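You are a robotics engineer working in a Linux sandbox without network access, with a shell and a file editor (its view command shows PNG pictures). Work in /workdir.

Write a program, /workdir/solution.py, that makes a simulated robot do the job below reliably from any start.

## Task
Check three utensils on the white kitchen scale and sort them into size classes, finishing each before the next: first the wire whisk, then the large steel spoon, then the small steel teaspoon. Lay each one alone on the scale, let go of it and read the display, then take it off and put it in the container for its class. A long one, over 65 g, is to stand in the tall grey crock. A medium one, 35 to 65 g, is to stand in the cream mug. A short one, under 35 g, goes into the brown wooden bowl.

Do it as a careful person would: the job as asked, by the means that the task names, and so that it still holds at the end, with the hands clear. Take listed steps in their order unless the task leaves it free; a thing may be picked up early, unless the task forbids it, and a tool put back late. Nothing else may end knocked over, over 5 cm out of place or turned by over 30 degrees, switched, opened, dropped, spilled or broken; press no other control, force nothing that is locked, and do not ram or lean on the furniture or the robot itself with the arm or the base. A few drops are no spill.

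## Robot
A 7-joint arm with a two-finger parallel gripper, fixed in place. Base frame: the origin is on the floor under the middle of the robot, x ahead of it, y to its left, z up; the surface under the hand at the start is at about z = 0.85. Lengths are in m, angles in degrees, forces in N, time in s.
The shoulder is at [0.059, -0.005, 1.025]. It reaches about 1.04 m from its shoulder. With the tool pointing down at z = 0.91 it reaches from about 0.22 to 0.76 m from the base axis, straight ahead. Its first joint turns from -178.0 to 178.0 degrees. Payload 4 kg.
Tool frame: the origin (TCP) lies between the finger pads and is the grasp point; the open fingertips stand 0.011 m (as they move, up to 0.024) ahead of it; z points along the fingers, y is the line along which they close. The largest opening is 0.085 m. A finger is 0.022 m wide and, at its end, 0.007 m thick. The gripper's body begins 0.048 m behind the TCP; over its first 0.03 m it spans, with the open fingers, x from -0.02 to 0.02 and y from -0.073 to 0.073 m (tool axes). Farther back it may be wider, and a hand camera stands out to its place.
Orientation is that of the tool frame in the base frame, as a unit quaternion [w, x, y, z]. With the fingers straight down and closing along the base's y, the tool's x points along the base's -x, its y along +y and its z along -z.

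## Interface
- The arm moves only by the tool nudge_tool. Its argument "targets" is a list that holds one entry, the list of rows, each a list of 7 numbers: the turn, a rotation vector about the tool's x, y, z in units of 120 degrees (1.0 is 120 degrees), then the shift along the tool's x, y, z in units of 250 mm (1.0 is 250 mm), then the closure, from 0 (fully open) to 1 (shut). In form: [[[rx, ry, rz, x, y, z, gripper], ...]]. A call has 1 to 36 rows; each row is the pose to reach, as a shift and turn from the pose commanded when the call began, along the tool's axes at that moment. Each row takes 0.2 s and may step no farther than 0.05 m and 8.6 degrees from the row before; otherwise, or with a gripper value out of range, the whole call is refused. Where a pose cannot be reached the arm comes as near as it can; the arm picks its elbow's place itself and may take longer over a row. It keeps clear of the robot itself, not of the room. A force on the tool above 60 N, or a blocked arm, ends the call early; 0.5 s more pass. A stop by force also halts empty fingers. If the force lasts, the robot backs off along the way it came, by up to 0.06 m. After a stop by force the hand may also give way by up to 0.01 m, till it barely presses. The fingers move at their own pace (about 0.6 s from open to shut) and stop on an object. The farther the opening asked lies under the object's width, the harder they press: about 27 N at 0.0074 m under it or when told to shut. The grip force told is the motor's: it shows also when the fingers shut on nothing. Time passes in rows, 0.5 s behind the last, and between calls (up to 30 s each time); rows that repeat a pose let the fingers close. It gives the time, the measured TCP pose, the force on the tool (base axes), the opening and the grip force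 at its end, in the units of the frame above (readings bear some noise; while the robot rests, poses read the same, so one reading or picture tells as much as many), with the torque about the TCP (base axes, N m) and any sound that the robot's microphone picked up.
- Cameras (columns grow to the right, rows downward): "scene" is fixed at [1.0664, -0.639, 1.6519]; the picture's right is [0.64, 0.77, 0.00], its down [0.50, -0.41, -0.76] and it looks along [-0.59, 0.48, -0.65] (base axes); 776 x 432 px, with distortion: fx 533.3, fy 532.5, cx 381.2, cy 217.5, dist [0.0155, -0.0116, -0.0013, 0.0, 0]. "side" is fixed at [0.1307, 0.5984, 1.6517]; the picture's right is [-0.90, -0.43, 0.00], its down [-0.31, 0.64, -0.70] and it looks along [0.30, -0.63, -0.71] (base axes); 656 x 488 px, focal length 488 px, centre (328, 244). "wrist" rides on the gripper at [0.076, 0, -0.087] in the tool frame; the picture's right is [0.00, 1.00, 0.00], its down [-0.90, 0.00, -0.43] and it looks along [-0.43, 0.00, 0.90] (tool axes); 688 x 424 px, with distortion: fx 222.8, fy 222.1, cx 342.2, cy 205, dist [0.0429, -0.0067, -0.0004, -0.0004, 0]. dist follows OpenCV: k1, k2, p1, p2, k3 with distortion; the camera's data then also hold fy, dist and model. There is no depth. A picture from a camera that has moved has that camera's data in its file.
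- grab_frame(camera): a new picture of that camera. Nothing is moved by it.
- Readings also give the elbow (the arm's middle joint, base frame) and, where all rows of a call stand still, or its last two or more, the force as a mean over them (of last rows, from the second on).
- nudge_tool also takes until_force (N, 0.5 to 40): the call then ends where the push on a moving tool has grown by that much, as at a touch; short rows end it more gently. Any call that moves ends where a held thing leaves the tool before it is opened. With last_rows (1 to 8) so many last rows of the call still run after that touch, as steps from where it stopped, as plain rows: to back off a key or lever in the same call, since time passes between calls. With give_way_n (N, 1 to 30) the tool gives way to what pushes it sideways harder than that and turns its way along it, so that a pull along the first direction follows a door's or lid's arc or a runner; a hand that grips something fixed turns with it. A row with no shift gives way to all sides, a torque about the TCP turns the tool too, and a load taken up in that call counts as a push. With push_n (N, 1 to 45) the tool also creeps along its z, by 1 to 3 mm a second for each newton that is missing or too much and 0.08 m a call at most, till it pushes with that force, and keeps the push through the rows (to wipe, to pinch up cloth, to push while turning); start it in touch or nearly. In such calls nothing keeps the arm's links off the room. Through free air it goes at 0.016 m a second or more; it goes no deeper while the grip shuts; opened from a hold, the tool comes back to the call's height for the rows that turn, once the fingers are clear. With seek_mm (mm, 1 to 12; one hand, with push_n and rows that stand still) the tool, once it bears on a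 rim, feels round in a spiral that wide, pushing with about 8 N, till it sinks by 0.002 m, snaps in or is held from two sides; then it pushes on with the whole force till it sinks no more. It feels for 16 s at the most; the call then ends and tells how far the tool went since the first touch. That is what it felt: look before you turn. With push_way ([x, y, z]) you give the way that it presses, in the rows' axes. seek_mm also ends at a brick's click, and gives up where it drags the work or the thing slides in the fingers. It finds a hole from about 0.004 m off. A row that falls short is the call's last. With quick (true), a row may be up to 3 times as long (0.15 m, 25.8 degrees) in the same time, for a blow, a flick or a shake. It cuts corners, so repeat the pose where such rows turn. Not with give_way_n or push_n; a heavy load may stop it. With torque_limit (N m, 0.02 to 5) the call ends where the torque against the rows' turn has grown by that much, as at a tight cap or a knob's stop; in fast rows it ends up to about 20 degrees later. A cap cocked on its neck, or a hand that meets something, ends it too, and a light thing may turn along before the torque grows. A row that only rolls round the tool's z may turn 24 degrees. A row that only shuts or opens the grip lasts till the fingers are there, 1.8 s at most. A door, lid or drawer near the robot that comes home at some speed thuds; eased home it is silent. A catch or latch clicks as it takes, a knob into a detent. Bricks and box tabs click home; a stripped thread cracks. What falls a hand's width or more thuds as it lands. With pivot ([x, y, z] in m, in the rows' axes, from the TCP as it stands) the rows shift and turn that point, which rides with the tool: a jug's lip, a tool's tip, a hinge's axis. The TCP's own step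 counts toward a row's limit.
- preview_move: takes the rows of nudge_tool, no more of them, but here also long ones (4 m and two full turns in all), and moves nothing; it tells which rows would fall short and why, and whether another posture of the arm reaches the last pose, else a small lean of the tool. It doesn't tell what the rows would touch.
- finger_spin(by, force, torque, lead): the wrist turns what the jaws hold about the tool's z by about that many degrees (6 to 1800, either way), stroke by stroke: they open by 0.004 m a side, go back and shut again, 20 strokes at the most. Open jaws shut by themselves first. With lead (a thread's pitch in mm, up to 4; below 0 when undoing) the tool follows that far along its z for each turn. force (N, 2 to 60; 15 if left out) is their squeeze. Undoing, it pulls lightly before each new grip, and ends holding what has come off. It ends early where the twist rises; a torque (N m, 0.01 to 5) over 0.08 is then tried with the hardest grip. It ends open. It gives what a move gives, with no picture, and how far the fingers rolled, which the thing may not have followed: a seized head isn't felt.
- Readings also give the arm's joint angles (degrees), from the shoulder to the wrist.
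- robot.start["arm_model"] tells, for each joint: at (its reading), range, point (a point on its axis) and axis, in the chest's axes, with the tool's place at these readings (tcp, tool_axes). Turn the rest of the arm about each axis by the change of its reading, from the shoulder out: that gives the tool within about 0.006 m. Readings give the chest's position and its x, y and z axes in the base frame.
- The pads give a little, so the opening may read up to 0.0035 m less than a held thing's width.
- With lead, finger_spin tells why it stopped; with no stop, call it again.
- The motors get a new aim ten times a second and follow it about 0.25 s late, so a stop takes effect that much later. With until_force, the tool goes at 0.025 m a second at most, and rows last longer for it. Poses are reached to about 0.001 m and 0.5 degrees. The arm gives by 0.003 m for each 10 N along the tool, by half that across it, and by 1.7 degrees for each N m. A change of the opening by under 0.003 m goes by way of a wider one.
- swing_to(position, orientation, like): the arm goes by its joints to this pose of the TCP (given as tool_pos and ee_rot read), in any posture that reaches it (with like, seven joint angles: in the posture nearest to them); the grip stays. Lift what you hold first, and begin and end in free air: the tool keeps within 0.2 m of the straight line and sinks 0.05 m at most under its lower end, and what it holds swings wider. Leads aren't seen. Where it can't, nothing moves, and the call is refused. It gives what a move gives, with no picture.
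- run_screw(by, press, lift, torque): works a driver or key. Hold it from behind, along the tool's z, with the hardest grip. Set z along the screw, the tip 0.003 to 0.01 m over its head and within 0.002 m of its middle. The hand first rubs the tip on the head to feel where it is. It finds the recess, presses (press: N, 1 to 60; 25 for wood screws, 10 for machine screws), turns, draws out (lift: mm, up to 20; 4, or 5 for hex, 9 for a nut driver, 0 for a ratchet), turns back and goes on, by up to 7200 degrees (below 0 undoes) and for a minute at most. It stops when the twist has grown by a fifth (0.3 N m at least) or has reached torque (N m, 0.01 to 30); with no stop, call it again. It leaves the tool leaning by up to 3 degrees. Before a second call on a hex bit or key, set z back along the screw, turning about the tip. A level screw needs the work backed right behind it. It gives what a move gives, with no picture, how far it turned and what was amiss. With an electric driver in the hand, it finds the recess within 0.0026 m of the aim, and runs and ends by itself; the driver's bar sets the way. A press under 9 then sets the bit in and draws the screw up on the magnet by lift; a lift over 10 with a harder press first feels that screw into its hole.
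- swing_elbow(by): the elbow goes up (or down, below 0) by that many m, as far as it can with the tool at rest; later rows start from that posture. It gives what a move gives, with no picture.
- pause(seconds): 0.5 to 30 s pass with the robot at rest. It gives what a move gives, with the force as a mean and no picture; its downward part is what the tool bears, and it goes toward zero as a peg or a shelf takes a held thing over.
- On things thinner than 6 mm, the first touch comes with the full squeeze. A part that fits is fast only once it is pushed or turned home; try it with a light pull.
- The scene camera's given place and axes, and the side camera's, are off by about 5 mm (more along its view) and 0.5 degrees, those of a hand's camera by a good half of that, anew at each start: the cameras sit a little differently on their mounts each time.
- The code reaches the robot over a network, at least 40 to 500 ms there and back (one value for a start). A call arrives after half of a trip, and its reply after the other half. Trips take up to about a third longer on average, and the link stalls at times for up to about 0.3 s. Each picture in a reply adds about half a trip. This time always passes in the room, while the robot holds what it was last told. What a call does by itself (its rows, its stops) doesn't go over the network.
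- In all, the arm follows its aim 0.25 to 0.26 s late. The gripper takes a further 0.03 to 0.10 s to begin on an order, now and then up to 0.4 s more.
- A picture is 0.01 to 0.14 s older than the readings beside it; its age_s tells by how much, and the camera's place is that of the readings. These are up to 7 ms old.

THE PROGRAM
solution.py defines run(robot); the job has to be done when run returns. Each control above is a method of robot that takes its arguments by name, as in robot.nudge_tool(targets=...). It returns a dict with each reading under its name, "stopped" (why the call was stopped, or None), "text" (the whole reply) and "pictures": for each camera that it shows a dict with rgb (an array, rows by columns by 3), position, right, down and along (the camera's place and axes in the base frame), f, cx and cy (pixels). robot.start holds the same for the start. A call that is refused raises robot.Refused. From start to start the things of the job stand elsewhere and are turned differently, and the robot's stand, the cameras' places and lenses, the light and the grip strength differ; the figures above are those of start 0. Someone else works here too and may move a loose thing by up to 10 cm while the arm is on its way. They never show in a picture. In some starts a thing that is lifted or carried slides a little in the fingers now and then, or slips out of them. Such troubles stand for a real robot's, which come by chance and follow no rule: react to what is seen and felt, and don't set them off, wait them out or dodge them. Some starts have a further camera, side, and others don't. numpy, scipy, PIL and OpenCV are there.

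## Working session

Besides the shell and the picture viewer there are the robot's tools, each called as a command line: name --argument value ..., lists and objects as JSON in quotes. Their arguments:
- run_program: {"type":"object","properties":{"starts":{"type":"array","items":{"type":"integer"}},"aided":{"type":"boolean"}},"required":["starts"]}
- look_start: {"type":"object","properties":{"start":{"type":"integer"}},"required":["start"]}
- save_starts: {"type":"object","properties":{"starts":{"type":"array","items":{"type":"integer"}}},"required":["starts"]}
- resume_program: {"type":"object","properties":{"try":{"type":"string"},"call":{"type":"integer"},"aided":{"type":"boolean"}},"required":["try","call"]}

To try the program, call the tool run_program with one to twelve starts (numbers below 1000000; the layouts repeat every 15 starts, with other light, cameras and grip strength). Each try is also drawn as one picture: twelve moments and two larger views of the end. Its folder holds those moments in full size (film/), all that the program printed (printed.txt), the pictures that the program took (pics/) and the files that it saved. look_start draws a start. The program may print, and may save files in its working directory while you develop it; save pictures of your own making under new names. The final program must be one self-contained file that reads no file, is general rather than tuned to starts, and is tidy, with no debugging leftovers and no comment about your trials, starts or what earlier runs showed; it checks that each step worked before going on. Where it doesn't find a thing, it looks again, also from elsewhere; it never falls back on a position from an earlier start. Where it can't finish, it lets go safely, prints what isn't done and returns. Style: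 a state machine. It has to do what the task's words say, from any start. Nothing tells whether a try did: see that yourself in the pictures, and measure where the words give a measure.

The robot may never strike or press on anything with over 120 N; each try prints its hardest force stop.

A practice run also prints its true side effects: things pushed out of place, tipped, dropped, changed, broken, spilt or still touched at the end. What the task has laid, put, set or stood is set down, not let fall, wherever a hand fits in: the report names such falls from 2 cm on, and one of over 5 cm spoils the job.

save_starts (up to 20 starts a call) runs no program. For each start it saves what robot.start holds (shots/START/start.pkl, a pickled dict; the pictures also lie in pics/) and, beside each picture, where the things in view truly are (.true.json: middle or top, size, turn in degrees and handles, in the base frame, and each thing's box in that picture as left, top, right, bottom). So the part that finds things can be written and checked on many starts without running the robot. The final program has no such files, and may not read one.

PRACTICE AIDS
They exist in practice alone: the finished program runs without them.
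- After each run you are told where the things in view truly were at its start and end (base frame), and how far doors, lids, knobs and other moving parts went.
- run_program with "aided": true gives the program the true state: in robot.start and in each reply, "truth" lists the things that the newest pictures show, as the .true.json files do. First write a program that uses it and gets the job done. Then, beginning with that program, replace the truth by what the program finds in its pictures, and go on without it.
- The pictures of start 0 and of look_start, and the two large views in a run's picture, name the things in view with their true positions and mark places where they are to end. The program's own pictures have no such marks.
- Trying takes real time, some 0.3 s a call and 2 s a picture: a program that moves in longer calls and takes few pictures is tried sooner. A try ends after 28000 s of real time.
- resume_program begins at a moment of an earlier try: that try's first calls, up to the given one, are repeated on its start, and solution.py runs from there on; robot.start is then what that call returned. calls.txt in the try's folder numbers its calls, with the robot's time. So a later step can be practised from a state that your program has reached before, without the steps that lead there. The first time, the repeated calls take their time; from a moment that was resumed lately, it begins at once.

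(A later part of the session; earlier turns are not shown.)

```bash
cd /workdir && cat dev/d_job.py
```

```text
# ---------------------------------------------------------------- what stands where, and how to get at it

LIFT = 0.06
HOVER = 0.035
FINGER_GAP = 0.009          # between the handle and each finger as they come down
COUNTER = (0.0, 0.0, 3.0, COUNTER_Z)


def camera_at(position, yaw, pitch):
    """The hand's pose that puts its camera at a position."""
    T = hand_pose((0, 0, 0), yaw, pitch)
    return moved(T, position - apply(T, CAMERA_AT))


@dataclass(frozen=True)
class Grasp:
    pose: np.ndarray    # of the hand
    x: float            # where on the handle
    opening: float      # of the fingers as they come down
    stands: bool        # whether the utensil can be stood up from it


def crowding(gap, wanted):
    return np.inf if gap < -0.004 else 60 * max(wanted - gap, 0)


class Workplace:
    """The known things, and the hand's poses for working among them."""

    def __init__(self, model):
        self.model = model
        self.scale = None
        self.vessels = {}
        self.handles = []       # columns around the handles that stick out of vessels
        self.misses = []        # the places on the handle that were tried since the last good grip

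    def columns(self, but=None):
        columns = ROBOT_COLUMNS + self.handles
        for vessel, T in self.vessels.items():
            if vessel is not but:
                columns.append((*T[:2, 3], vessel.radius, COUNTER_Z + vessel.height))
                if vessel.handle:
                    middle = apply(T, (vessel.radius + vessel.handle / 2, 0, 0))
                    columns.append((*middle[:2], 0.6 * vessel.handle, COUNTER_Z + vessel.height))
        return columns if self.scale is None or but is self.scale else columns + self.scale_columns()

    def scale_columns(self):
        return [(*apply(self.scale, (x, y, 0))[:2], 0.032, COUNTER_Z + SCALE_HEIGHT)
                for x in (-0.08, -0.04, 0, 0.04, 0.08) for y in (-0.055, 0, 0.055)]

    def floor_under(self, T):
        """The height of what bears a utensil with its middle at T."""
        local = apply(np.linalg.inv(self.scale), T[:3, 3])
        return COUNTER_Z + SCALE_HEIGHT * bool((np.abs(local[:2]) < np.array(SCALE_SIZE) / 2).all())

    def viewpoint(self, target, distance, yaw, slant, aside, spheres):
        """A pose with about this yaw from which the wrist camera sees the target above or aside of the fingers."""
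        options = []
        for turn in rad(np.arange(-180, 180, 30)):
            for more in rad([0, 12, 24, 36]):
                position = target + distance * (np.cos(slant + more) * UP - np.sin(slant + more) * heading(yaw + turn))
                position += aside * heading(yaw + turn + np.pi / 2)
                options.append((0.4 * abs(turn) + 1.5 * more, camera_at(position, yaw + turn, slant + more + rad(10))))
        columns = self.columns() + [COUNTER]
        return cheapest(options, lambda T: self.model.effort([T]) + crowding(clearance([T], spheres, columns), 0.04),
                        "a place to look from")[0]

    def grasp(self, utensil, lying, to_stand):
        """The best grasp of the handle, and its cost.

        To be stood up, a utensil is taken with the camera at the handle's end. Where that is too
        awkward, it is taken in another way and goes by way of the pan.
        """
        on_pan = lying[2, 3] > COUNTER_Z + 0.01
        best_pitch = -utensil.grip_tilt if to_stand else 0.0
        options = []
        pitches, rolls = rad(np.arange(-36, 37, 12)), rad([0, 9, -9, 18, -18])
        for x, side, pitch, roll in product(utensil.grip_xs, (np.pi, 0.0), pitches, rolls):
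            opening = utensil.width_at(x) + 2 * FINGER_GAP
            raised = (opening / 2 + 0.006) * np.sin(abs(roll))
            bite = utensil.height_at(x) - raised
            if bite > 0.002:
                fingertips = hand_pose((x, 0, 0.0095 * np.sin(abs(pitch)) + raised), side, pitch, roll)
                T = lying @ fingertips @ pose((0, 0, -FINGERTIP))
                stands = side > 0 and x < utensil.grip_xs[0] + 0.025 and -rad(13) < pitch + utensil.grip_tilt < rad(1)
                cost = 1.5 * abs(pitch - best_pitch) + 4 * abs(roll) + 20 * abs(x - utensil.grip_xs[0])
                cost += 200 * max(0.005 - bite, 0) + 1.5 * self.misses.count(x)
                detour = 0 if stands or not to_stand else 30 if on_pan else 3
                options.append((cost + detour, Grasp(T, x, opening, stands)))
        tall, ground = self.columns(but=self.scale), [(0, 0, 3.0, lying[2, 3])]

        def further_cost(grasp):
            T, hand = grasp.pose, hand_spheres(grasp.opening)
            cost = crowding(clearance([T, moved(T, UP * HOVER)], hand, tall) + 0.002, 0.015)
            cost += crowding(clearance([T], hand[hand[:, 2] < -0.03], ground), 0.015)
            cost += 0 if on_pan else 120 * max(0.003 - clearance([T], hand, self.scale_columns()), 0)
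            return cost + self.model.effort([T, moved(T, UP * LIFT)]) if cost < np.inf else cost
        return cheapest(options, further_cost, f"the {utensil.name}")

    def laying_place(self, utensil, held, hand_now):
        """The utensil's pose on the pan: corner to corner, such that it can be taken again for standing up."""
        def further_cost(place):
            T = place @ np.linalg.inv(held)
            try:
                retake = self.grasp(utensil, place, to_stand=True)[1]
            except OutOfReach:
                return np.inf
            gap = clearance([T], hand_spheres(0.04), self.columns(but=self.scale))
            return retake + self.model.effort([T, moved(T, UP * LIFT)]) + crowding(gap, 0.03)

        places = [self.scale @ pose((PAN_X, 0, SCALE_HEIGHT), turn) for turn in rad([45, 135, -45, -135])]
        options = [(0.1 * np.linalg.norm(difference(hand_now @ held, place)[1]), place) for place in places]
        return cheapest(options, further_cost, "the scale")[0]

    def standing_place(self, utensil, held, vessel):
        """The utensil's pose in the vessel: head down, and leaning away from the hand and the other vessels."""
        middle = self.vessels[vessel][:3, 3]
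        options = []
        for turn in rad(np.arange(-120, 121, 15)):
            direction = azimuth_of(middle) + turn
            T = pose((0, 0, 0), direction + np.pi, np.pi / 2 - vessel.lean)
            T = moved(T, middle + UP * VESSEL_FLOOR - vessel.tip_offset * heading(direction) - apply(T, utensil.tip))
            top = pose(middle + 0.1 * heading(direction))
            room = min(apart(top, place) for other, place in self.vessels.items() if other is not vessel)
            options.append((0.5 * abs(turn) + 8 * max(0.2 - room, 0), T))
        columns = self.columns(but=vessel) + [COUNTER]

        def further_cost(T):
            poses = self.way_in(T, held, vessel)
            poses.append(poses[-1] @ pose((0, 0, -0.06)))
            return self.model.effort(poses) + crowding(clearance(poses, hand_spheres(0.035), columns), 0.04)
        return cheapest(options, further_cost, f"the {vessel.name}")[0]

    @staticmethod
    def way_in(standing, held, vessel):
        """The hand's poses with the tip above the vessel, level with the middle of its rim, and on its floor."""
        final = standing @ np.linalg.inv(held)
        entry = moved(final, UP * (vessel.height - VESSEL_FLOOR) - vessel.tip_offset * heading(yaw_of(standing)))
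        return [moved(entry, UP * 0.04), entry, final]

    def note_standing(self, utensil, standing):
        """Keep the hand off a handle that has come to lean on the rim."""
        length = utensil.outline[-1][0] - utensil.outline[0][0]
        tip, outward = apply(standing, utensil.tip), -heading(yaw_of(standing))
        for along in (0.7 * length, length):
            x, y, _ = tip + 0.45 * along * outward
            self.handles.append((x, y, 0.04, tip[2] - along * standing[2, 0] + 0.01))


# ---------------------------------------------------------------- the job

# Rounds of views over the counter: the camera's height and reach, and (azimuth, pitch) in degrees.
SURVEYS = (
    (1.36, 0.46, ((-52, 12), (-52, 42), (-17, 42), (-17, 12), (18, 12), (18, 42), (53, 42), (53, 12))),
    (1.28, 0.50, ((70, 15), (70, 45), (28, 45), (28, 15), (-15, 15), (-15, 45), (-58, 45), (-58, 15))),
    (1.27, 0.62, ((-50, 5), (-25, 20), (0, 5), (25, 20), (50, 5), (70, 20))),
)
SETBACKS = 16               # allowed for each utensil
TOO_HEAVY = 4.0             # newtons, for a utensil


class Job:
    """A state machine: each state is a method that does one step, checks it and returns the next state."""

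    def __init__(self, robot):
        self.arm = Arm(robot)
        self.place = Workplace(self.arm.model)
        self.todo = list(UTENSILS)
        self.filled = []        # the vessels that hold a sorted utensil
        self.overview = []      # the views of the latest survey
        self.surveys = 0
        self.begin_utensil()

    def begin_utensil(self):
        self.guesses = []       # poses at which the utensil may lie, the likeliest first
        self.expected = None    # the pose in which it was last seen or laid down
        self.lying = None       # the pose in which it is to be picked up
        self.steady = False     # whether it was seen there before and after an approach
        self.tried = []         # the poses at which picking it up has just failed
        self.doubted = []       # the poses at which that went on failing
        self.vain_searches = 0
        self.held = None        # its pose in the tool frame while it is in the hand
        self.zero = None        # the empty scale's reading
        self.vessel = None      # where it belongs, once weighed
        self.inside = None      # the edges in that vessel without it
        self.from_afar = None   # that vessel's pose as the scene camera sees it
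        self.setbacks = 0

    @property
    def utensil(self):
        return self.todo[0]

    def run(self):
        state = self.survey
        while self.todo and self.setbacks <= SETBACKS:
            try:
                state = state()
            except (Trouble, self.arm.robot.Refused) as trouble:
                print(f"{self.utensil.name}: {trouble}")
                self.setbacks += 1
                state = self.recover
        if self.todo:
            with suppress(self.arm.robot.Refused):
                self.give_up()

    # ------------------------------------------------ moves and checks that the states share

    def spheres(self):
        spheres = hand_spheres(self.arm.opening)
        return spheres if self.held is None else np.vstack([spheres, utensil_spheres(self.utensil, self.held)])

    def has_handle(self):
        widest = max(map(self.utensil.width_at, self.utensil.grip_xs))
        return 0.5 * self.utensil.thickness < self.arm.opening < widest + 0.007 and self.arm.reading["finger_force"] > 8

    def check_grip(self):
        if self.held is not None and not self.has_handle():
            raise Trouble("the handle is not in the fingers")

    def check_move(self, arrived):
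        self.check_grip()
        if not arrived:
            raise Trouble("a move was stopped")

    def move(self, waypoints, step=0.035):
        self.check_move(self.arm.follow(waypoints, step))

    def go(self, goal):
        self.check_move(self.arm.travel(goal, self.spheres(), self.place.columns() + [COUNTER]))

    def feel(self, goal, beyond, force, via=()):
        """Go slowly to the goal and on below it until a touch. Returns its height over the goal, or None."""
        end = moved(goal, -UP * beyond)
        self.arm.follow([*via, goal, end], 0.003, until_force=force)
        if 0.006 < self.arm.pose[2, 3] - goal[2, 3] < 0.03:
            self.check_grip()
            self.arm.follow([end], 0.003, until_force=2 * force)
        self.check_grip()
        return self.arm.pose[2, 3] - goal[2, 3] if self.arm.reading["stopped"] else None

    def rise(self, height):
        self.move([moved(self.arm.pose, UP * height)], 0.015)

    def let_go(self):
        self.held = None
        self.arm.set_opening(self.arm.opening + 2 * FINGER_GAP)

    def put_down(self):
        """Lower what the fingers may still hold until it bears on something, and open them."""
        self.arm.wait(1.0)
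        if self.arm.opening > 0.0015:
            here = self.arm.pose
            self.arm.follow([moved(here, UP * (COUNTER_Z - here[2, 3]))], 0.004, until_force=2)
        self.let_go()

    def withdraw(self):
        """Rise until the hand, with what it holds, is clear of the known things."""
        lifts = [moved(self.arm.pose, UP * height) for height in np.arange(0, 0.21, 0.02)]
        columns = self.place.columns()[len(ROBOT_COLUMNS):] + [COUNTER]
        self.arm.follow([next((T for T in lifts if clearance([T], self.spheres(), columns) > 0.04), lifts[-1])], 0.015)

    def picture(self):
        view = self.arm.picture()
        if self.held is not None:
            view.hide(utensil_spheres(self.utensil, self.arm.pose @ self.held))
        return view

    def look(self, target, distance, yaw, slant=rad(10)):
        aside, spheres = (0.0, hand_spheres(FULL_OPENING)) if self.held is None else (0.14, self.spheres())
        self.go(self.place.viewpoint(target, distance, yaw, slant, aside, spheres))
        if self.held is None and self.arm.closure > 0:
            self.arm.set_opening(FULL_OPENING)
        return self.picture()

    def look_for_utensil(self, guess, distance, yaw):
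        """The utensil's pose about a guess, or None. What stands in the vessels is left out."""
        view = self.look(guess[:3, 3], distance, yaw)
        for vessel in self.filled:
            view.hide(np.array([(*apply(self.place.vessels[vessel], UP * vessel.height), vessel.radius)]))
        leniency = 0.02 * min(self.vain_searches, 4)
        found = find_utensil(view, self.utensil, self.place.floor_under, guess, self.expected, leniency)
        if found is not None and apart(found, guess) < 0.03:
            self.expected = found
        return found

    def look_at_scale(self):
        """Update the scale's pose and return its reading, once two looks in a row agree."""
        readings = []
        for distance, turn in ((0.22, 0), (0.20, 0), (0.34, 30), (0.20, -30), (0.18, 60), (0.20, -60)):
            target = apply(self.place.scale, (-0.02, 0, SCALE_HEIGHT))
            view = self.look(target, distance, yaw_of(self.place.scale) + rad(turn))
            scale = find_scale([view], near=self.place.scale)
            if scale is not None:
                self.place.scale = scale
                readings.append(read_display(view, scale))
                if readings[-1] is not None and readings[-2:] == [readings[-1]] * 2:
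                    return readings[-1]
        self.overview = []
        raise Trouble("the scale's display could not be read")

    def look_for_vessel(self, vessel, guess, distance, turn):
        """The vessel's pose about a guess, or None, and the view."""
        rim = guess[:3, 3] + UP * vessel.height
        view = self.look(rim, distance, azimuth_of(rim) + rad(turn), slant=rad(16))
        return find_vessel(view, vessel, guess), view

    def verified_vessel(self, vessel, guess):
        """The vessel's pose if two views from different sides show its rim at the same place, else None."""
        sightings = []
        for turn in (50, -50, 0):
            try:
                found, _ = self.look_for_vessel(vessel, sightings[-1] if sightings else guess, 0.33, turn)
            except OutOfReach:
                continue
            if found is not None:
                if any(apart(found, earlier) < 0.01 for earlier in sightings):
                    return found
                sightings.append(found)
        return None

    def look_at_vessel(self):
        """Update the pose of the utensil's vessel and return the view of it."""
        for distance, turn in ((0.27, 0), (0.36, 40), (0.36, -40)):
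            found, view = self.look_for_vessel(self.vessel, self.place.vessels[self.vessel], distance, turn)
            if found is not None:
                self.place.vessels[self.vessel] = found
                return view
        self.overview = []
        raise Trouble(f"the {self.vessel.name} is not where it was")

    def vessel_from_afar(self):
        return find_vessel(self.arm.picture("scene"), self.vessel, self.place.vessels[self.vessel])

    # ------------------------------------------------ states

    def survey(self):
        """Look over the whole counter, and find the scale."""
        height, reach, directions = SURVEYS[self.surveys % len(SURVEYS)]
        self.surveys += 1
        self.overview, views = [], []
        self.arm.set_opening(FULL_OPENING)
        for azimuth, pitch in rad(directions):
            self.go(camera_at(np.r_[SHOULDER, height] + reach * heading(azimuth), azimuth, pitch))
            views.append((self.picture(), self.arm.pose))
        if self.surveys == 1:
            self.arm.mount = mount_error([view for view, _ in views], views[0][1])
            for view, tool in views:
                view.position += tool[:3, :3] @ self.arm.mount
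        views = [view for view, _ in views]
        scale = find_scale(views)
        self.place.scale = self.place.scale if scale is None else scale
        if self.place.scale is None:
            raise Trouble("the scale was not seen")
        self.overview = views
        return self.find_vessels

    def find_vessels(self):
        """Make sure from close by of each vessel that the survey does not show at its known place."""
        views, self.overview = self.overview, []
        for vessel in VESSELS:
            guesses, known = likely_vessels(views, vessel), self.place.vessels.get(vessel)
            if known is not None and any(apart(guess, known) < 0.015 for guess in guesses):
                continue
            for guess in guesses if known is None else [known, *guesses]:
                found = self.verified_vessel(vessel, guess)
                if found is not None:
                    self.place.vessels[vessel] = found
                    break
        missing = [vessel.name for vessel in VESSELS if vessel not in self.place.vessels]
        if missing:
            raise Trouble("not seen: " + ", ".join(missing))
        self.overview = views
        return self.choose

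    def choose(self):
        """Pick out the places where the survey may show the utensil. Where picking goes on failing comes last."""
        if len(self.tried) >= 3:
            self.doubted.append(self.tried[-1])
            self.tried, self.guesses, self.overview = [], [], []
        if not self.overview:
            return self.survey
        if not self.guesses:
            self.guesses = [guess for guess in likely_utensils(self.overview, self.utensil, self.place.floor_under)
                            if all(apart(guess, T) > 0.1 for T in self.doubted)] + self.doubted[::-1]
        if self.zero is None:
            return self.check_scale
        return self.inspect if self.vessel is not None and self.inside is None else self.locate

    def check_scale(self):
        self.zero = self.look_at_scale()
        return self.locate

    def locate(self):
        """Find the utensil from close by."""
        while self.guesses:
            guess = self.guesses.pop(0)
            for distance in (0.25, 0.36, 0.25):
                try:
                    yaw = yaw_of(self.place.grasp(self.utensil, guess, self.vessel is not None)[0].pose)
                except OutOfReach:
                    yaw = azimuth_of(guess[:3, 3])
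                found = self.look_for_utensil(guess, distance, yaw)
                if found is not None and apart(found, guess) < 0.03 and distance < 0.3:
                    self.steady = self.lying is not None and close_to(self.lying, found, 0.006, rad(4))
                    self.lying = found
                    return self.pick
                if found is None and distance > 0.3:
                    break
                guess = guess if found is None else found
        self.overview = []
        self.vain_searches += 1
        if self.inside is None:
            raise Trouble("it was not found")
        return self.confirm

    def pick(self):
        """Take the utensil by its handle: to be weighed, or to be stood up once its vessel is known."""
        utensil = self.utensil
        self.guesses = [self.lying]
        self.tried.append(self.lying)
        grasp, _ = self.place.grasp(utensil, self.lying, self.vessel is not None)
        self.arm.set_opening(grasp.opening)
        self.go(moved(grasp.pose, UP * HOVER))
        if not (still_lying(self.picture(), utensil, self.lying) or self.steady):
            raise Trouble("it is not seen between the fingers")
        self.place.misses.append(grasp.x)
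        self.move([moved(grasp.pose, UP * 0.022)])
        height = self.feel(grasp.pose, 0.022, 3)
        if height is not None and height > 0.006:
            # A finger has landed on something: try closer to the handle.
            self.rise(0.003)
            self.arm.set_opening(grasp.opening - 1.4 * FINGER_GAP)
            height = self.feel(grasp.pose, 0.022, 3)
        if height is None or abs(height) > 0.021:
            raise Trouble("the fingers did not come down beside the handle")
        self.rise(0.001)
        self.held, self.lying = np.linalg.inv(moved(grasp.pose, UP * 0.001)) @ self.lying, None
        self.arm.set_opening(0)
        self.check_grip()
        self.rise(0.01)
        if -self.arm.reading["ft_force"][2] > TOO_HEAVY:
            self.put_down()
            raise Trouble("what the fingers took is too heavy")
        self.place.misses.clear()
        self.tried.clear()
        self.rise(LIFT - 0.01)
        if self.vessel is not None and not grasp.stands:
            self.vessel = self.inside = None
            self.setbacks += 1
        return self.lay if self.vessel is None else self.stow

    def lay(self):
        """Set the utensil down on the pan and let go."""
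        place = self.place.laying_place(self.utensil, self.held, self.arm.pose)
        goal = place @ np.linalg.inv(self.held)
        self.go(moved(goal, UP * 0.045))
        self.move([moved(goal, UP * 0.02)], 0.015)
        if self.feel(goal, 0.008, 2) is None:
            self.overview = []
            raise Trouble("the pan was not felt")
        self.let_go()
        self.guesses, self.expected = [place], place
        self.rise(0.04)
        return self.weigh

    def weigh(self):
        """Read the display, and see that the utensil lies on the middle of the pan."""
        grams = self.look_at_scale() - self.zero
        found = self.look_for_utensil(self.guesses[0], 0.28, yaw_of(self.place.scale))
        if grams < 5 or found is not None and apart(found, self.place.scale @ pose((PAN_X, 0, 0))) > 0.03:
            raise Trouble("it does not lie well on the pan")
        self.vessel = vessel_for(grams)
        print(f"{self.utensil.name}: {grams} g, for the {self.vessel.name}")
        return self.inspect

    def inspect(self):
        """See where exactly the vessel stands, and how it looks without the utensil."""
        view = self.look_at_vessel()
        self.inside = edges_inside(view, self.vessel, self.place.vessels[self.vessel])
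        self.from_afar = self.vessel_from_afar()
        return self.locate

    def stow(self):
        """Lower the utensil into its vessel until its tip bears on the floor, and let go."""
        utensil, vessel = self.utensil, self.vessel
        for attempt in range(3):
            standing = self.place.standing_place(utensil, self.held, vessel)
            above, entry, final = self.place.way_in(standing, self.held, vessel)
            self.go(above)
            before, now = self.from_afar, self.vessel_from_afar()
            seen = before is not None and now is not None
            if not seen or apart(before, now) < 0.012:
                # Unless the vessel has just been seen there, stop short of the counter, which lies below its floor.
                height = self.feel(final, 0.025 if seen or attempt else 0.007, 1.5, via=[entry])
                if height is not None and height < 0.02 + 0.008 * attempt:
                    break
                self.move([entry, above], 0.01)
            self.look_at_vessel()
            self.from_afar = None
        else:
            raise Trouble(f"it does not go into the {vessel.name}")
        self.let_go()
        self.place.note_standing(utensil, standing)
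        self.move([self.arm.pose @ pose((0, 0, -0.06))], 0.015)
        self.guesses = [pose(self.place.vessels[vessel][:3, 3])]
        self.rise(0.08)
        return self.confirm

    def confirm(self):
        """See that the utensil is in its vessel."""
        view = self.look_at_vessel()
        if not has_gained(self.inside, edges_inside(view, self.vessel, self.place.vessels[self.vessel])):
            raise Trouble(f"it is not seen in the {self.vessel.name}")
        print(f"{self.utensil.name}: in the {self.vessel.name}")
        self.filled.append(self.vessel)
        self.todo.pop(0)
        self.begin_utensil()
        return self.choose

    def recover(self):
        """Get clear, and go back to the step from which the utensil can be dealt with again."""
        if self.held is not None:
            if self.has_handle() and self.vessel is not None:
                self.vessel = self.inside = None
                self.withdraw()
                return self.lay
            lost = self.arm.pose @ self.held
            self.guesses = [pose((*lost[:2, 3], self.place.floor_under(lost)), yaw_of(lost))]
            self.put_down()
            if self.vessel is not None and apart(lost, self.place.vessels[self.vessel]) < 0.12:
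                self.withdraw()
                return self.confirm
        self.withdraw()
        return self.choose

    def give_up(self):
        print("Not done: " + ", ".join(utensil.name for utensil in self.todo))
        if self.held is not None:
            self.put_down()
        self.withdraw()


def run(robot):
    Job(robot).run()
```

```bash
cd /workdir && cat dev/b1_view.py dev/b2_find.py dev/b3_read.py
```

```text
# ---------------------------------------------------------------- pictures

# The left finger's outline in the wrist picture, with the hand shut and fully open.
FINGER_SHUT = np.array([(352, 218), (308, 218), (292, 260), (240, 268), (20, 424), (352, 424), (352, 320), (352, 280)])
FINGER_OPEN = np.array([(272, 228), (232, 228), (168, 286), (94, 302), (-50, 424), (276, 424), (256, 326), (276, 280)])
# The edges of an open finger's pad that stand against the background, in the tool frame.
PAD_EDGES = np.array([(0.0095, 0.048, 0.010), (0.0095, 0.042, 0.010),
                      (-0.0095, 0.042, 0.010), (-0.0095, 0.042, -0.024)])


class View:
    """A picture with its camera. The wrist camera's own hand is masked out."""

    def __init__(self, picture, opening=None):
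        self.position = np.array(picture["position"], float)
        self.axes = np.array([picture["right"], picture["down"], picture["along"]], float)
        self.focal = np.array([picture["f"], picture.get("fy", picture["f"])])
        self.centre = np.array([picture["cx"], picture["cy"]])
        self.dist = np.array(picture.get("dist", np.zeros(5)), float)
        self.rgb = np.array(picture["rgb"], np.float32)
        self.clear = np.ones(self.rgb.shape[:2], np.float32)
        if opening is not None:
            left = FINGER_SHUT + (FINGER_OPEN - FINGER_SHUT) * np.clip(opening / 0.085, 0, 1)
            right = left * (-1, 1) + (2 * self.centre[0] + 3, 0)
            for finger in (left, right):
                cv2.fillPoly(self.clear, [finger.round().astype(np.int32)], 0)
            self.clear[346:, 230:460] = 0
        # The counter's colour in this light, from the nearly grey pixels.
        pixels = self.rgb[::4, ::4][self.clear[::4, ::4] > 0]
        high, low = pixels.max(axis=1), pixels.min(axis=1)
        grey = pixels[(high - low < 0.25 * high) & (high > 50) & (high < 245)]
        logs = np.log(grey + 8) if len(grey) > 200 else np.zeros((1, 3))
        levels = logs.mean(axis=1, keepdims=True)
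        self.counter = (np.median(logs - levels, axis=0) + np.median(levels)).astype(np.float32)

    def project(self, points):
        """Pixel columns and rows of points, and the length that a pixel covers there."""
        x, y, depth = np.moveaxis((np.asarray(points) - self.position) @ self.axes.T, -1, 0)
        ahead = depth > 0.45 * np.hypot(x, y)
        depth = np.where(ahead, depth, 1.0)
        x, y = x / depth, y / depth
        k1, k2, p1, p2, k3 = self.dist
        r2 = x * x + y * y
        radial = 1 + r2 * (k1 + r2 * (k2 + r2 * k3))
        u = self.focal[0] * (x * radial + 2 * p1 * x * y + p2 * (r2 + 2 * x * x)) + self.centre[0]
        v = self.focal[1] * (y * radial + p1 * (r2 + 2 * y * y) + 2 * p2 * x * y) + self.centre[1]
        return np.where(ahead, u - 0.5, -9), np.where(ahead, v - 0.5, -9), depth / self.focal[0]

    def hide(self, spheres):
        """Mask out what spheres (x, y, z, radius) in the base frame cover."""
        for u, v, pixel, radius in zip(*self.project(spheres[:, :3]), spheres[:, 3]):
            if (u, v) != (-9, -9):
                cv2.circle(self.clear, (int(u), int(v)), int(radius / pixel) + 3, 0, -1)

    def sample(self, points):
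        """Log colours, relative to the counter's, at a 2-D array of points, and how well each is seen."""
        u, v, pixel = (a.astype(np.float32) for a in self.project(points))
        colours = cv2.remap(self.rgb, u, v, cv2.INTER_LINEAR, borderMode=cv2.BORDER_REPLICATE)
        seen = cv2.remap(self.clear, u, v, cv2.INTER_LINEAR) > 0.99
        ray = self.position - points
        steepness = np.abs(ray[..., 2]) / np.linalg.norm(ray, axis=-1)
        return np.log(colours + 8) - self.counter, (seen * steepness ** 2 * (0.002 / pixel) ** 2).astype(np.float32)


def mount_error(views, tool):
    """How far the wrist camera sits from its given place (tool axes), by where it sees the open fingers.

    The views have different backgrounds; the tool's pose is that of the first.
    """
    grey = np.sqrt(np.median([view.rgb.mean(axis=2) for view in views], axis=0))
    slope_v, slope_u = np.gradient(ndimage.gaussian_filter(grey, 0.7))
    pad = np.array([np.linspace(a, b, 14)[1:-1] for a, b in zip(PAD_EDGES, PAD_EDGES[1:])])
    pads = np.array([pad, pad * (1, -1, 1)])

    def misfit(shift):
        u, v, _ = views[0].project(apply(tool, pads - shift))
        du, dv = np.gradient(u, axis=2), np.gradient(v, axis=2)
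        across = (ndimage.map_coordinates(slope_u, [v, u], order=1) * dv
                  - ndimage.map_coordinates(slope_v, [v, u], order=1) * du) / np.hypot(du, dv)
        return (across[0] - across[1]).mean()

    start = min(np.mgrid[-6:7, -6:7, -7:8].reshape(3, -1).T * 0.0015, key=misfit)
    found = optimize.minimize(misfit, start, method="Nelder-Mead",
                              options={"initial_simplex": start + 0.0007 * np.eye(4, 3, -1), "xatol": 1e-4})
    return found.x if found.fun < -1.2 else np.zeros(3)


def grid(T, half_x, half_y, step):
    """Points on the xy plane of frame T: rows run along its y, columns along its x."""
    xs, ys = (np.arange(-round(half / step), round(half / step) + 1) * step for half in (half_x, half_y))
    return apply(T, np.dstack([*np.meshgrid(xs, ys), np.zeros((len(ys), len(xs)))]))


# ---------------------------------------------------------------- finding things by their edges

EDGE_SLOPE = 0.02           # change of log brightness per map cell that counts as half an edge
SOFT = 0.004                # slopes that are wider than this are shading, not edges
CLEAR = 0.010               # at this distance from a utensil there are no edges along it
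PENALTY = 0.4               # weight of the edges that must not be
WORK_AREA = pose((0.45, 0.05, COUNTER_Z)), 0.55, 0.85
HERE = np.zeros(3)
ALL_TURNS = rad(np.arange(0, 360, 4))


def edges_along(corners, part, sign=1, spacing=0.002):
    """Rows (x, y, angle of the normal, part, sign) along a line. A negative sign marks edges that must not be."""
    corners = np.array(corners, float)
    run = np.r_[0, np.cumsum(np.linalg.norm(np.diff(corners, axis=0), axis=1))]
    marks = np.linspace(0, run[-1], max(2, int(run[-1] / spacing)) + 1)
    ends = np.c_[np.interp(marks, run, corners[:, 0]), np.interp(marks, run, corners[:, 1])]
    dx, dy = np.diff(ends, axis=0).T
    return np.c_[(ends[1:] + ends[:-1]) / 2, np.arctan2(dy, dx) + np.pi / 2, np.full((len(dx), 2), (part, sign))]


def arc(centre, radius, start=0.0, end=2 * np.pi):
    angles = np.linspace(start, end, 24)
    return np.c_[centre[0] + radius * np.cos(angles), centre[1] + radius * np.sin(angles)]


def vessel_edges(vessel):
    """Both edges of the rim, in four quarters."""
    return np.vstack([edges_along(arc((0, 0), radius, k * np.pi / 2, (k + 1) * np.pi / 2), k)
                      for k in range(4) for radius in (vessel.radius, vessel.radius - vessel.wall)])


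def scale_edges():
    """Parts: the long sides, the short sides, and the display with the button."""
    x, y = np.array(SCALE_SIZE) / 2
    dx, dy = np.array(DISPLAY_SIZE) / 2
    edges = [edges_along(arc((DISPLAY_X, BUTTON_Y), BUTTON_RADIUS), 2, spacing=0.001)]
    for side in (-1, 1):
        edges += [edges_along([(0.018 - x, side * y), (x - 0.018, side * y)], 0),
                  edges_along([(side * x, 0.018 - y), (side * x, y - 0.018)], 1),
                  edges_along([(DISPLAY_X + side * dx, -dy), (DISPLAY_X + side * dx, dy)], 2),
                  edges_along([(DISPLAY_X - dx, side * dy), (DISPLAY_X + dx, side * dy)], 2)]
    return np.vstack(edges)


def utensil_edges(utensil):
    """Parts: the rear and the front of the handle, the two sides of the head, the tip, and a whisk's inner wires."""
    x, half, _ = np.array(utensil.outline).T
    middle, shoulder = (x[0] + utensil.neck_x) / 2, x[-3]

    def flank(start, end, side, share=1.0, margin=0.0):
        xs = np.linspace(start, end, 12)
        return np.c_[xs, side * (share * np.interp(xs, x, half) + margin)]

    edges = []
    for side, head in ((-1, 2), (1, 3)):
        for part, start, end in ((0, x[1], middle), (1, middle, utensil.neck_x), (head, utensil.neck_x, shoulder)):
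            edges += [edges_along(flank(start, end, side), part),
                      edges_along(flank(start, end, side, margin=CLEAR), part, -1)]
        tip = np.c_[x[-3:], side * half[-3:]]
        beyond_tip = tip + CLEAR * np.array([(0.4, 0.9 * side), (0.8, 0.6 * side), (1, 0)])
        edges += [edges_along(tip, 4), edges_along(beyond_tip, 4, -1),
                  edges_along([(x[0] - 0.013, side * half[1]), (x[0] - 0.045, side * half[1])], 0, -1)]
        if utensil is WHISK:
            edges += [edges_along(flank(x[1], middle, side, 0.4), 0), edges_along(flank(middle, x[2], side, 0.4), 1)]
            edges += [edges_along(flank(utensil.neck_x + 0.02, shoulder - 0.01, side, share), 5)
                      for share in (0.25, 0.6)]
    return np.vstack(edges)


def weights_of(edges):
    """Each part counts about alike, and what must not be there counts against it."""
    groups = (2 * edges[:, 3] + (edges[:, 4] < 0)).astype(int)
    return np.where(edges[:, 4] < 0, -PENALTY, 1) / np.bincount(groups)[groups]


class EdgeMap:
    """What some views show of a surface: its colours, and the strength and direction of its sharp edges.

    An edge is a complex number of size 0 to 1 with twice its normal's angle, so that it matches
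    whether the thing is lighter or darker than its ground. A place on the map is (x, y, yaw).
    """

    def __init__(self, views, T, half_x, half_y, step, relief=None):
        self.frame, self.step = T, step
        points = grid(T, half_x, half_y, step)
        self.middle = (np.array(points.shape[1::-1]) - 1) / 2
        if relief is not None:
            points[..., 2] += np.interp((np.arange(points.shape[1]) - self.middle[0]) * step, *relief)
        edges, colours, total = 0, 0, 0
        for view in views:
            colour, weight = view.sample(points)
            weight = cv2.erode(weight, np.ones((3, 3)))
            slope = (cv2.Sobel(colour, -1, 1, 0) + 1j * cv2.Sobel(colour, -1, 0, 1)) / 8
            soft = ndimage.gaussian_filter(slope, (SOFT / step, SOFT / step, 0))
            sharpness = np.clip(1 - (soft * slope.conj()).real / (np.abs(slope) ** 2 + 1e-9), 0, 1)
            slope *= sharpness
            tensor = ndimage.gaussian_filter((slope ** 2).mean(axis=2), 0.7)
            energy = ndimage.gaussian_filter((np.abs(slope) ** 2).mean(axis=2), 0.7)
            edges = edges + weight * tensor / (energy + EDGE_SLOPE ** 2)
            colours = colours + weight[..., None] * colour
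            total = total + weight
        self.seen = (total > 0.02).astype(np.float32)
        self.quality = total.sum() / max(self.seen.sum(), 1)
        self.edges = (edges / (total + 0.01)).astype(np.complex64)
        self.colours = colours / (total[..., None] + 1e-9)
        self.plain = self.seen * (np.ptp(self.colours, axis=2) < 0.15) * (self.colours.mean(axis=2) > -0.55)

    def at(self, layer, place, points):
        """A layer's values at points given about a place."""
        spots = (place[0] + 1j * place[1] + (points[:, 0] + 1j * points[:, 1]) * np.exp(1j * place[2])) / self.step
        return ndimage.map_coordinates(layer, [spots.imag + self.middle[1], spots.real + self.middle[0]], order=1)

    def agreement(self, edges, place):
        agreement = (self.at(self.edges, place, edges) * np.exp(-2j * (edges[:, 2] + place[2]))).real
        return np.where(edges[:, 4] < 0, np.maximum(agreement, 0), agreement)

    def in_sight(self, edges, place):
        """The share of each part that the views show."""
        return np.bincount(edges[:, 3].astype(int), np.maximum(weights_of(edges), 0) * self.at(self.seen, place, edges))

    def plain_ground(self, edges, place):
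        """The share of the ground that is light and grey, like counter and pan, where there must be no edges."""
        around = edges[edges[:, 4] < 0]
        return (self.at(self.plain, place, around).sum() + 1) / (self.at(self.seen, place, around).sum() + 1)

    def score(self, edges, place):
        """How well all the parts in sight fit, from 0 to 1. A shadow or a glare may weaken one of them."""
        seen = self.in_sight(edges, place)
        parts = np.bincount(edges[:, 3].astype(int), weights_of(edges) * self.agreement(edges, place))
        parts = np.sort(parts[seen > 0.3] / seen[seen > 0.3])
        if len(parts) < 2:
            return 0.0
        fit = np.exp(np.log(np.maximum(parts, max(0.6 * parts[1], 0.03))).mean())
        return fit * min(self.plain_ground(edges, place) / 0.8, 1)

    def peaks(self, edges, turns):
        """The places at which the edges fit better than just around, the best first."""
        reach = int(np.hypot(edges[:, 0], edges[:, 1]).max() / self.step) + 2
        shape = [fft.next_fast_len(size + reach) for size in self.edges.shape]
        spectrum, weights = fft.fft2(self.edges, shape), weights_of(edges)
        best, best_turn = np.full(self.edges.shape, -1, np.float32), np.zeros(self.edges.shape)
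        for turn in turns:
            spots = -(edges[:, 0] + 1j * edges[:, 1]) * np.exp(1j * turn) / self.step
            kernel = np.zeros(shape, np.complex64)
            np.add.at(kernel, (np.rint(spots.imag).astype(int), np.rint(spots.real).astype(int)),
                      weights * np.exp(-2j * (edges[:, 2] + turn)))
            score = fft.ifft2(spectrum * fft.fft2(kernel)).real[:best.shape[0], :best.shape[1]]
            best_turn[score > best] = turn
            best = np.maximum(best, score)
        tops = (best == ndimage.maximum_filter(best, int(0.016 / self.step) | 1)) & (best > 0.1)
        rows, columns = np.nonzero(tops)
        return np.c_[(np.c_[columns, rows] - self.middle) * self.step, best_turn[tops]][np.argsort(-best[tops])]

    def settle(self, edges, place):
        """The nearby place with the best fit."""
        weights, unit = weights_of(edges), np.array([0.002, 0.002, 0.025])
        found = optimize.minimize(lambda d: -weights @ self.agreement(edges, place + d * unit), HERE,
                                  method="Nelder-Mead",
                                  options={"initial_simplex": np.eye(4, 3, -1), "xatol": 0.08, "fatol": 3e-3})
        return place + found.x * unit

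    def tint(self, points):
        """How red and how yellow the surface is at some points."""
        points = points[self.at(self.seen, HERE, points) > 0.9]
        if not len(points):
            return 0.0, 0.0
        red, green, blue = (self.at(self.colours[..., k], HERE, points) for k in range(3))
        return np.median(red - green), np.median((red + green) / 2 - blue)

    def pose_at(self, place):
        return self.frame @ pose((place[0], place[1], 0), place[2])


def search(views, edges, height, turns, near, count, span=0.18):
    """Poses on the counter at which edges of that height may be: anywhere in reach, or about a pose."""
    if near is None:
        (T, half_x, half_y), step = WORK_AREA, 0.0025
    else:
        T, step = pose((*near[:2, 3], COUNTER_Z)), 0.002
        half_x = half_y = span + np.hypot(edges[:, 0], edges[:, 1]).max()
    chart = EdgeMap(views, moved(T, UP * height), half_x, half_y, step)
    places = [place for place in chart.peaks(edges, turns)
              if (0.15 < np.hypot(*(T[:2, 3] + place[:2])) < 1.0 if near is None else np.hypot(*place[:2]) < span)]
    places = [place for place in places[:300] if chart.in_sight(edges, place).mean() > 0.6]
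    places.sort(key=lambda place: -chart.score(edges, place))
    return [moved(chart.pose_at(place), -UP * height) for place in places[:count]]


def judge(views, edges, T, height, relief=None):
    """Fit edges near a pose in each view that shows them. Returns the mean score and pose."""
    half_x, half_y = np.abs(edges[:, :2]).max(axis=0) + 0.02
    fits = []
    for view in views:
        chart = EdgeMap([view], moved(T, UP * height), half_x, half_y, 0.0012, relief)
        seen = chart.in_sight(edges, HERE)
        if seen.mean() > 0.6 and seen.min() > 0.3:
            place = chart.settle(edges, HERE)
            fits.append((chart.score(edges, place), place, chart.quality * seen.mean()))
    if not fits:
        return 0.0, T
    scores, places, weights = (np.array(column) for column in zip(*fits))
    x, y, yaw = np.average(places, axis=0, weights=weights * scores ** 2)
    return np.average(scores, weights=weights), T @ pose((x, y, 0), yaw)


def utensil_fits(views, utensil, floor_under, near=None, count=8):
    """Scores and poses of the likeliest places of a utensil, the best first."""
    edges, (x, _, heights) = utensil_edges(utensil), np.array(utensil.outline).T
    height = heights[-4] + (0 if near is None else near[2, 3] - COUNTER_Z)
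    fits = []
    for T in search(views, edges, height, ALL_TURNS, near, count):
        T = moved(T, UP * (floor_under(T) - T[2, 3]))
        fits.append(judge(views, edges, T, 0, (x, heights)))
    return sorted(fits, key=lambda fit: -fit[0])


def in_line(A, B):
    """Whether two utensils' poses share their long axis and overlap."""
    x, y, _ = difference(A, B)[0]
    return abs(x) < 0.08 and abs(y) < 0.012 and abs(np.sin(yaw_of(A) - yaw_of(B))) < 0.25


def likely_utensils(views, utensil, floor_under):
    return [T for score, T in utensil_fits(views, utensil, floor_under)[:5] if score > 0.18]


def find_utensil(view, utensil, floor_under, near, expected, leniency):
    """The utensil's pose about a place, unless what lies there looks more like another one.

    A poorer fit will do at the pose where it is expected, if there is one.
    """
    fits = {kind: utensil_fits([view], kind, floor_under, near, 4) for kind in UTENSILS}
    rivals = [fit for kind in UTENSILS if kind is not utensil for fit in fits[kind]]
    for score, T in fits[utensil]:
        if expected is not None and close_to(T, expected, 0.012, rad(6)):
            score += 0.1
        outdone = any(other > score + 0.1 and in_line(T, place) for other, place in rivals)
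        if score > utensil.least_fit - leniency and not outdone:
            return T
    return None


def still_lying(view, utensil, T):
    """Whether a view from just above the handle shows it at T, with its end where it should be."""
    edges, (x, _, heights) = utensil_edges(utensil), np.array(utensil.outline).T
    chart = EdgeMap([view], T, 0.17, 0.05, 0.0012, (x, heights))
    place = chart.settle(edges, HERE)
    end = edges[(edges[:, 4] > 0) & (np.abs(edges[:, 0] - x[0] - 0.013) < 0.008)]
    within, beyond = (chart.agreement(end, (shift, *place[1:])).mean() for shift in (0, -0.037))
    least_score = 0.33 if within - max(beyond, 0) > 0.3 else 0.55
    return (chart.score(edges, place) > least_score
            and abs(place[0]) < 0.025 and abs(place[1] + utensil.grip_xs[0] * place[2]) < 0.006)


def find_scale(views, near=None):
    edges = scale_edges()
    fits = [judge(views, edges, T, SCALE_HEIGHT) for T in search(views, edges, SCALE_HEIGHT, ALL_TURNS, near, 3)]
    score, T = max(fits, key=lambda fit: fit[0], default=(0, None))
    return T if score > (0.55 if near is None else 0.65) else None


def has_colour_of(views, vessel, T):
    """Whether the inside of a rim at T has the vessel's colour, and what it stands on is the grey counter."""
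    inside = EdgeMap(views, moved(T, UP * vessel.height), 0.08, 0.08, 0.002)
    rings = [arc((0, 0), share * (vessel.radius - vessel.wall)) for share in (0.5, 0.7, 0.85)]
    red, yellow = inside.tint(np.vstack(rings))
    _, around = EdgeMap(views, T, 0.12, 0.12, 0.003).tint(arc((0, 0), vessel.radius + 0.03))
    return (vessel.red[0] < red < vessel.red[1] and vessel.yellow[0] < yellow < vessel.yellow[1]
            and around < yellow + 0.06)


def vessel_fits(views, vessel, near=None):
    """Scores and poses of the rims that have the vessel's size and colour."""
    edges = vessel_edges(vessel)
    fits = [judge(views, edges, T, vessel.height) for T in search(views, edges, vessel.height, [0.0], near, 8)]
    return [(score, T) for score, T in fits if score > 0.2 and has_colour_of(views, vessel, T)]


def likely_vessels(views, vessel):
    return [pose(T[:3, 3]) for _, T in sorted(vessel_fits(views, vessel), key=lambda fit: -fit[0])[:4]]


def handle_direction(view, vessel, position):
    """The direction in which a strip of the vessel's colour stands out from it, or None."""
    chart = EdgeMap([view], pose(position + UP * 0.75 * vessel.height), 0.09, 0.09, 0.0015)
    radii = vessel.radius + np.linspace(0.2, 0.8, 6) * vessel.handle

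    def contrast(turn):
        left, middle, right = (chart.tint(apply(pose(yaw=turn), [(radius, aside, 0) for radius in radii]))[1]
                               for aside in (-0.014, 0, 0.014))
        return middle - max(left, right)

    best = max(ALL_TURNS, key=contrast)
    return best if contrast(best) > 0.04 else None


def find_vessel(view, vessel, near):
    """The vessel's pose about a place, or None. Of rims that fit alike, the nearer one is taken."""
    fits = [(score - 1.5 * apart(T, near), T[:3, 3]) for score, T in vessel_fits([view], vessel, near) if score > 0.36]
    if not fits:
        return None
    _, position = max(fits, key=lambda fit: fit[0])
    direction = handle_direction(view, vessel, position) if vessel.handle else None
    return pose(position, yaw_of(near) if direction is None else direction)


def edges_inside(view, vessel, T):
    """The strength of the edges that are seen through a vessel's mouth."""
    radius = vessel.radius - vessel.wall - 0.004
    chart = EdgeMap([view], pose(T[:3, 3] + UP * vessel.height), radius, radius, 0.001)
    rows, columns = np.indices(chart.edges.shape)
    return np.abs(chart.edges) * (np.hypot(rows - chart.middle[1], columns - chart.middle[0]) * chart.step < radius)


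def has_gained(before, after):
    """Whether a vessel's inside shows a utensil's worth of new edges."""
    new = after - ndimage.maximum_filter(before, 5) > 0.4
    return new.sum() > 80


# ---------------------------------------------------------------- reading the display

CELL = 0.0005               # of the picture in which the display is read
# The strokes of the display's signs as x,y in cells from the top left of a digit's field.
STROKES = {
    "0": "12,2 7,4 4,10 4,20 7,26 12,28 17,26 20,20 20,10 17,4 12,2",
    "1": "5,7 13,2 13,28 5,28 21,28",
    "2": "4,7 7,3 12,2 17,4 20,9 17,15 7,23 4,28 20,28",
    "3": "4,7 7,3 12,2 17,4 19,9 16,14 11,15 16,15 20,19 20,24 16,28 8,28 4,23",
    "4": "17,28 17,2 15,2 3,22 21,22",
    "5": "19,2 6,2 5,14 12,12 18,14 20,20 18,26 12,28 7,27 4,24",
    "6": "18,5 13,2 8,4 4,12 4,20 8,27 13,28 18,26 20,20 18,14 13,12 5,17",
    "7": "4,2 20,2 15,11 11,20 9,28",
    "8": "12,15 6,12 5,7 8,3 16,3 19,7 18,12 12,15 6,17 4,22 7,27 12,28 17,27 20,22 18,17 12,15",
    "9": "6,25 11,28 16,26 20,18 20,10 16,3 11,2 6,4 4,10 6,16 11,18 19,13",
    "g": "6,35 12,38 18,37 21,32 21,9 20,14 13,9 7,11 5,19 7,27 13,28 20,23",
}
TEXT_SHAPE = (47, 113)
DIGIT_WIDTH, SPACE_WIDTH, UNIT_WIDTH, DIGIT_TOP = 24.4, 12.2, 26.8, -20


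def ink_for(grams):
    """How the display shows a weight. Three digits are written a little smaller."""
    digits = str(grams)
    size = 0.92 if len(digits) > 2 else 1.0
    lefts = np.r_[DIGIT_WIDTH * np.arange(len(digits)), DIGIT_WIDTH * len(digits) + SPACE_WIDTH]
    lefts -= (lefts[-1] + UNIT_WIDTH) / 2
    ink = np.zeros(TEXT_SHAPE, np.uint8)
    for sign, left in zip(digits + "g", lefts):
        stroke = np.array([point.split(",") for point in STROKES[sign].split()], float)
        stroke = (stroke + (left, DIGIT_TOP)) * size + np.array(TEXT_SHAPE[::-1]) // 2
        cv2.polylines(ink, [np.rint(16 * stroke).astype(np.int32)], False, 255, 2, cv2.LINE_AA, 4)
    return cv2.GaussianBlur(ink.astype(np.float32), (0, 0), 1.6)


def standardised(pictures):
    """Pictures of the text as rows with a mean of zero and a length of one."""
    rows = np.reshape(pictures, (-1, np.prod(TEXT_SHAPE)))
    rows = rows - rows.mean(axis=1, keepdims=True)
    return rows / (np.linalg.norm(rows, axis=1, keepdims=True) + 1e-6)


@cache
def all_readings():
    return standardised([ink_for(grams) for grams in range(1000)])


def read_display(view, scale):
    """The grams that the scale shows, or None if no number stands out."""
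    frame = scale @ pose((DISPLAY_X, 0, SCALE_HEIGHT), -np.pi / 2, roll=np.pi)
    colours, seen = view.sample(grid(frame, 0.031, 0.0145, CELL))
    grey = np.exp(colours.mean(axis=2))
    ink = 1 - grey / cv2.morphologyEx(grey, cv2.MORPH_CLOSE, np.ones((15, 15)))
    windows = standardised(np.lib.stride_tricks.sliding_window_view(ink, TEXT_SHAPE))
    misfits = 1 - (windows @ all_readings().T).max(axis=0)
    best, second = np.argsort(misfits)[:2]
    return int(best) if seen.all() and misfits[best] < min(0.18, 0.95 * misfits[second]) else None
```

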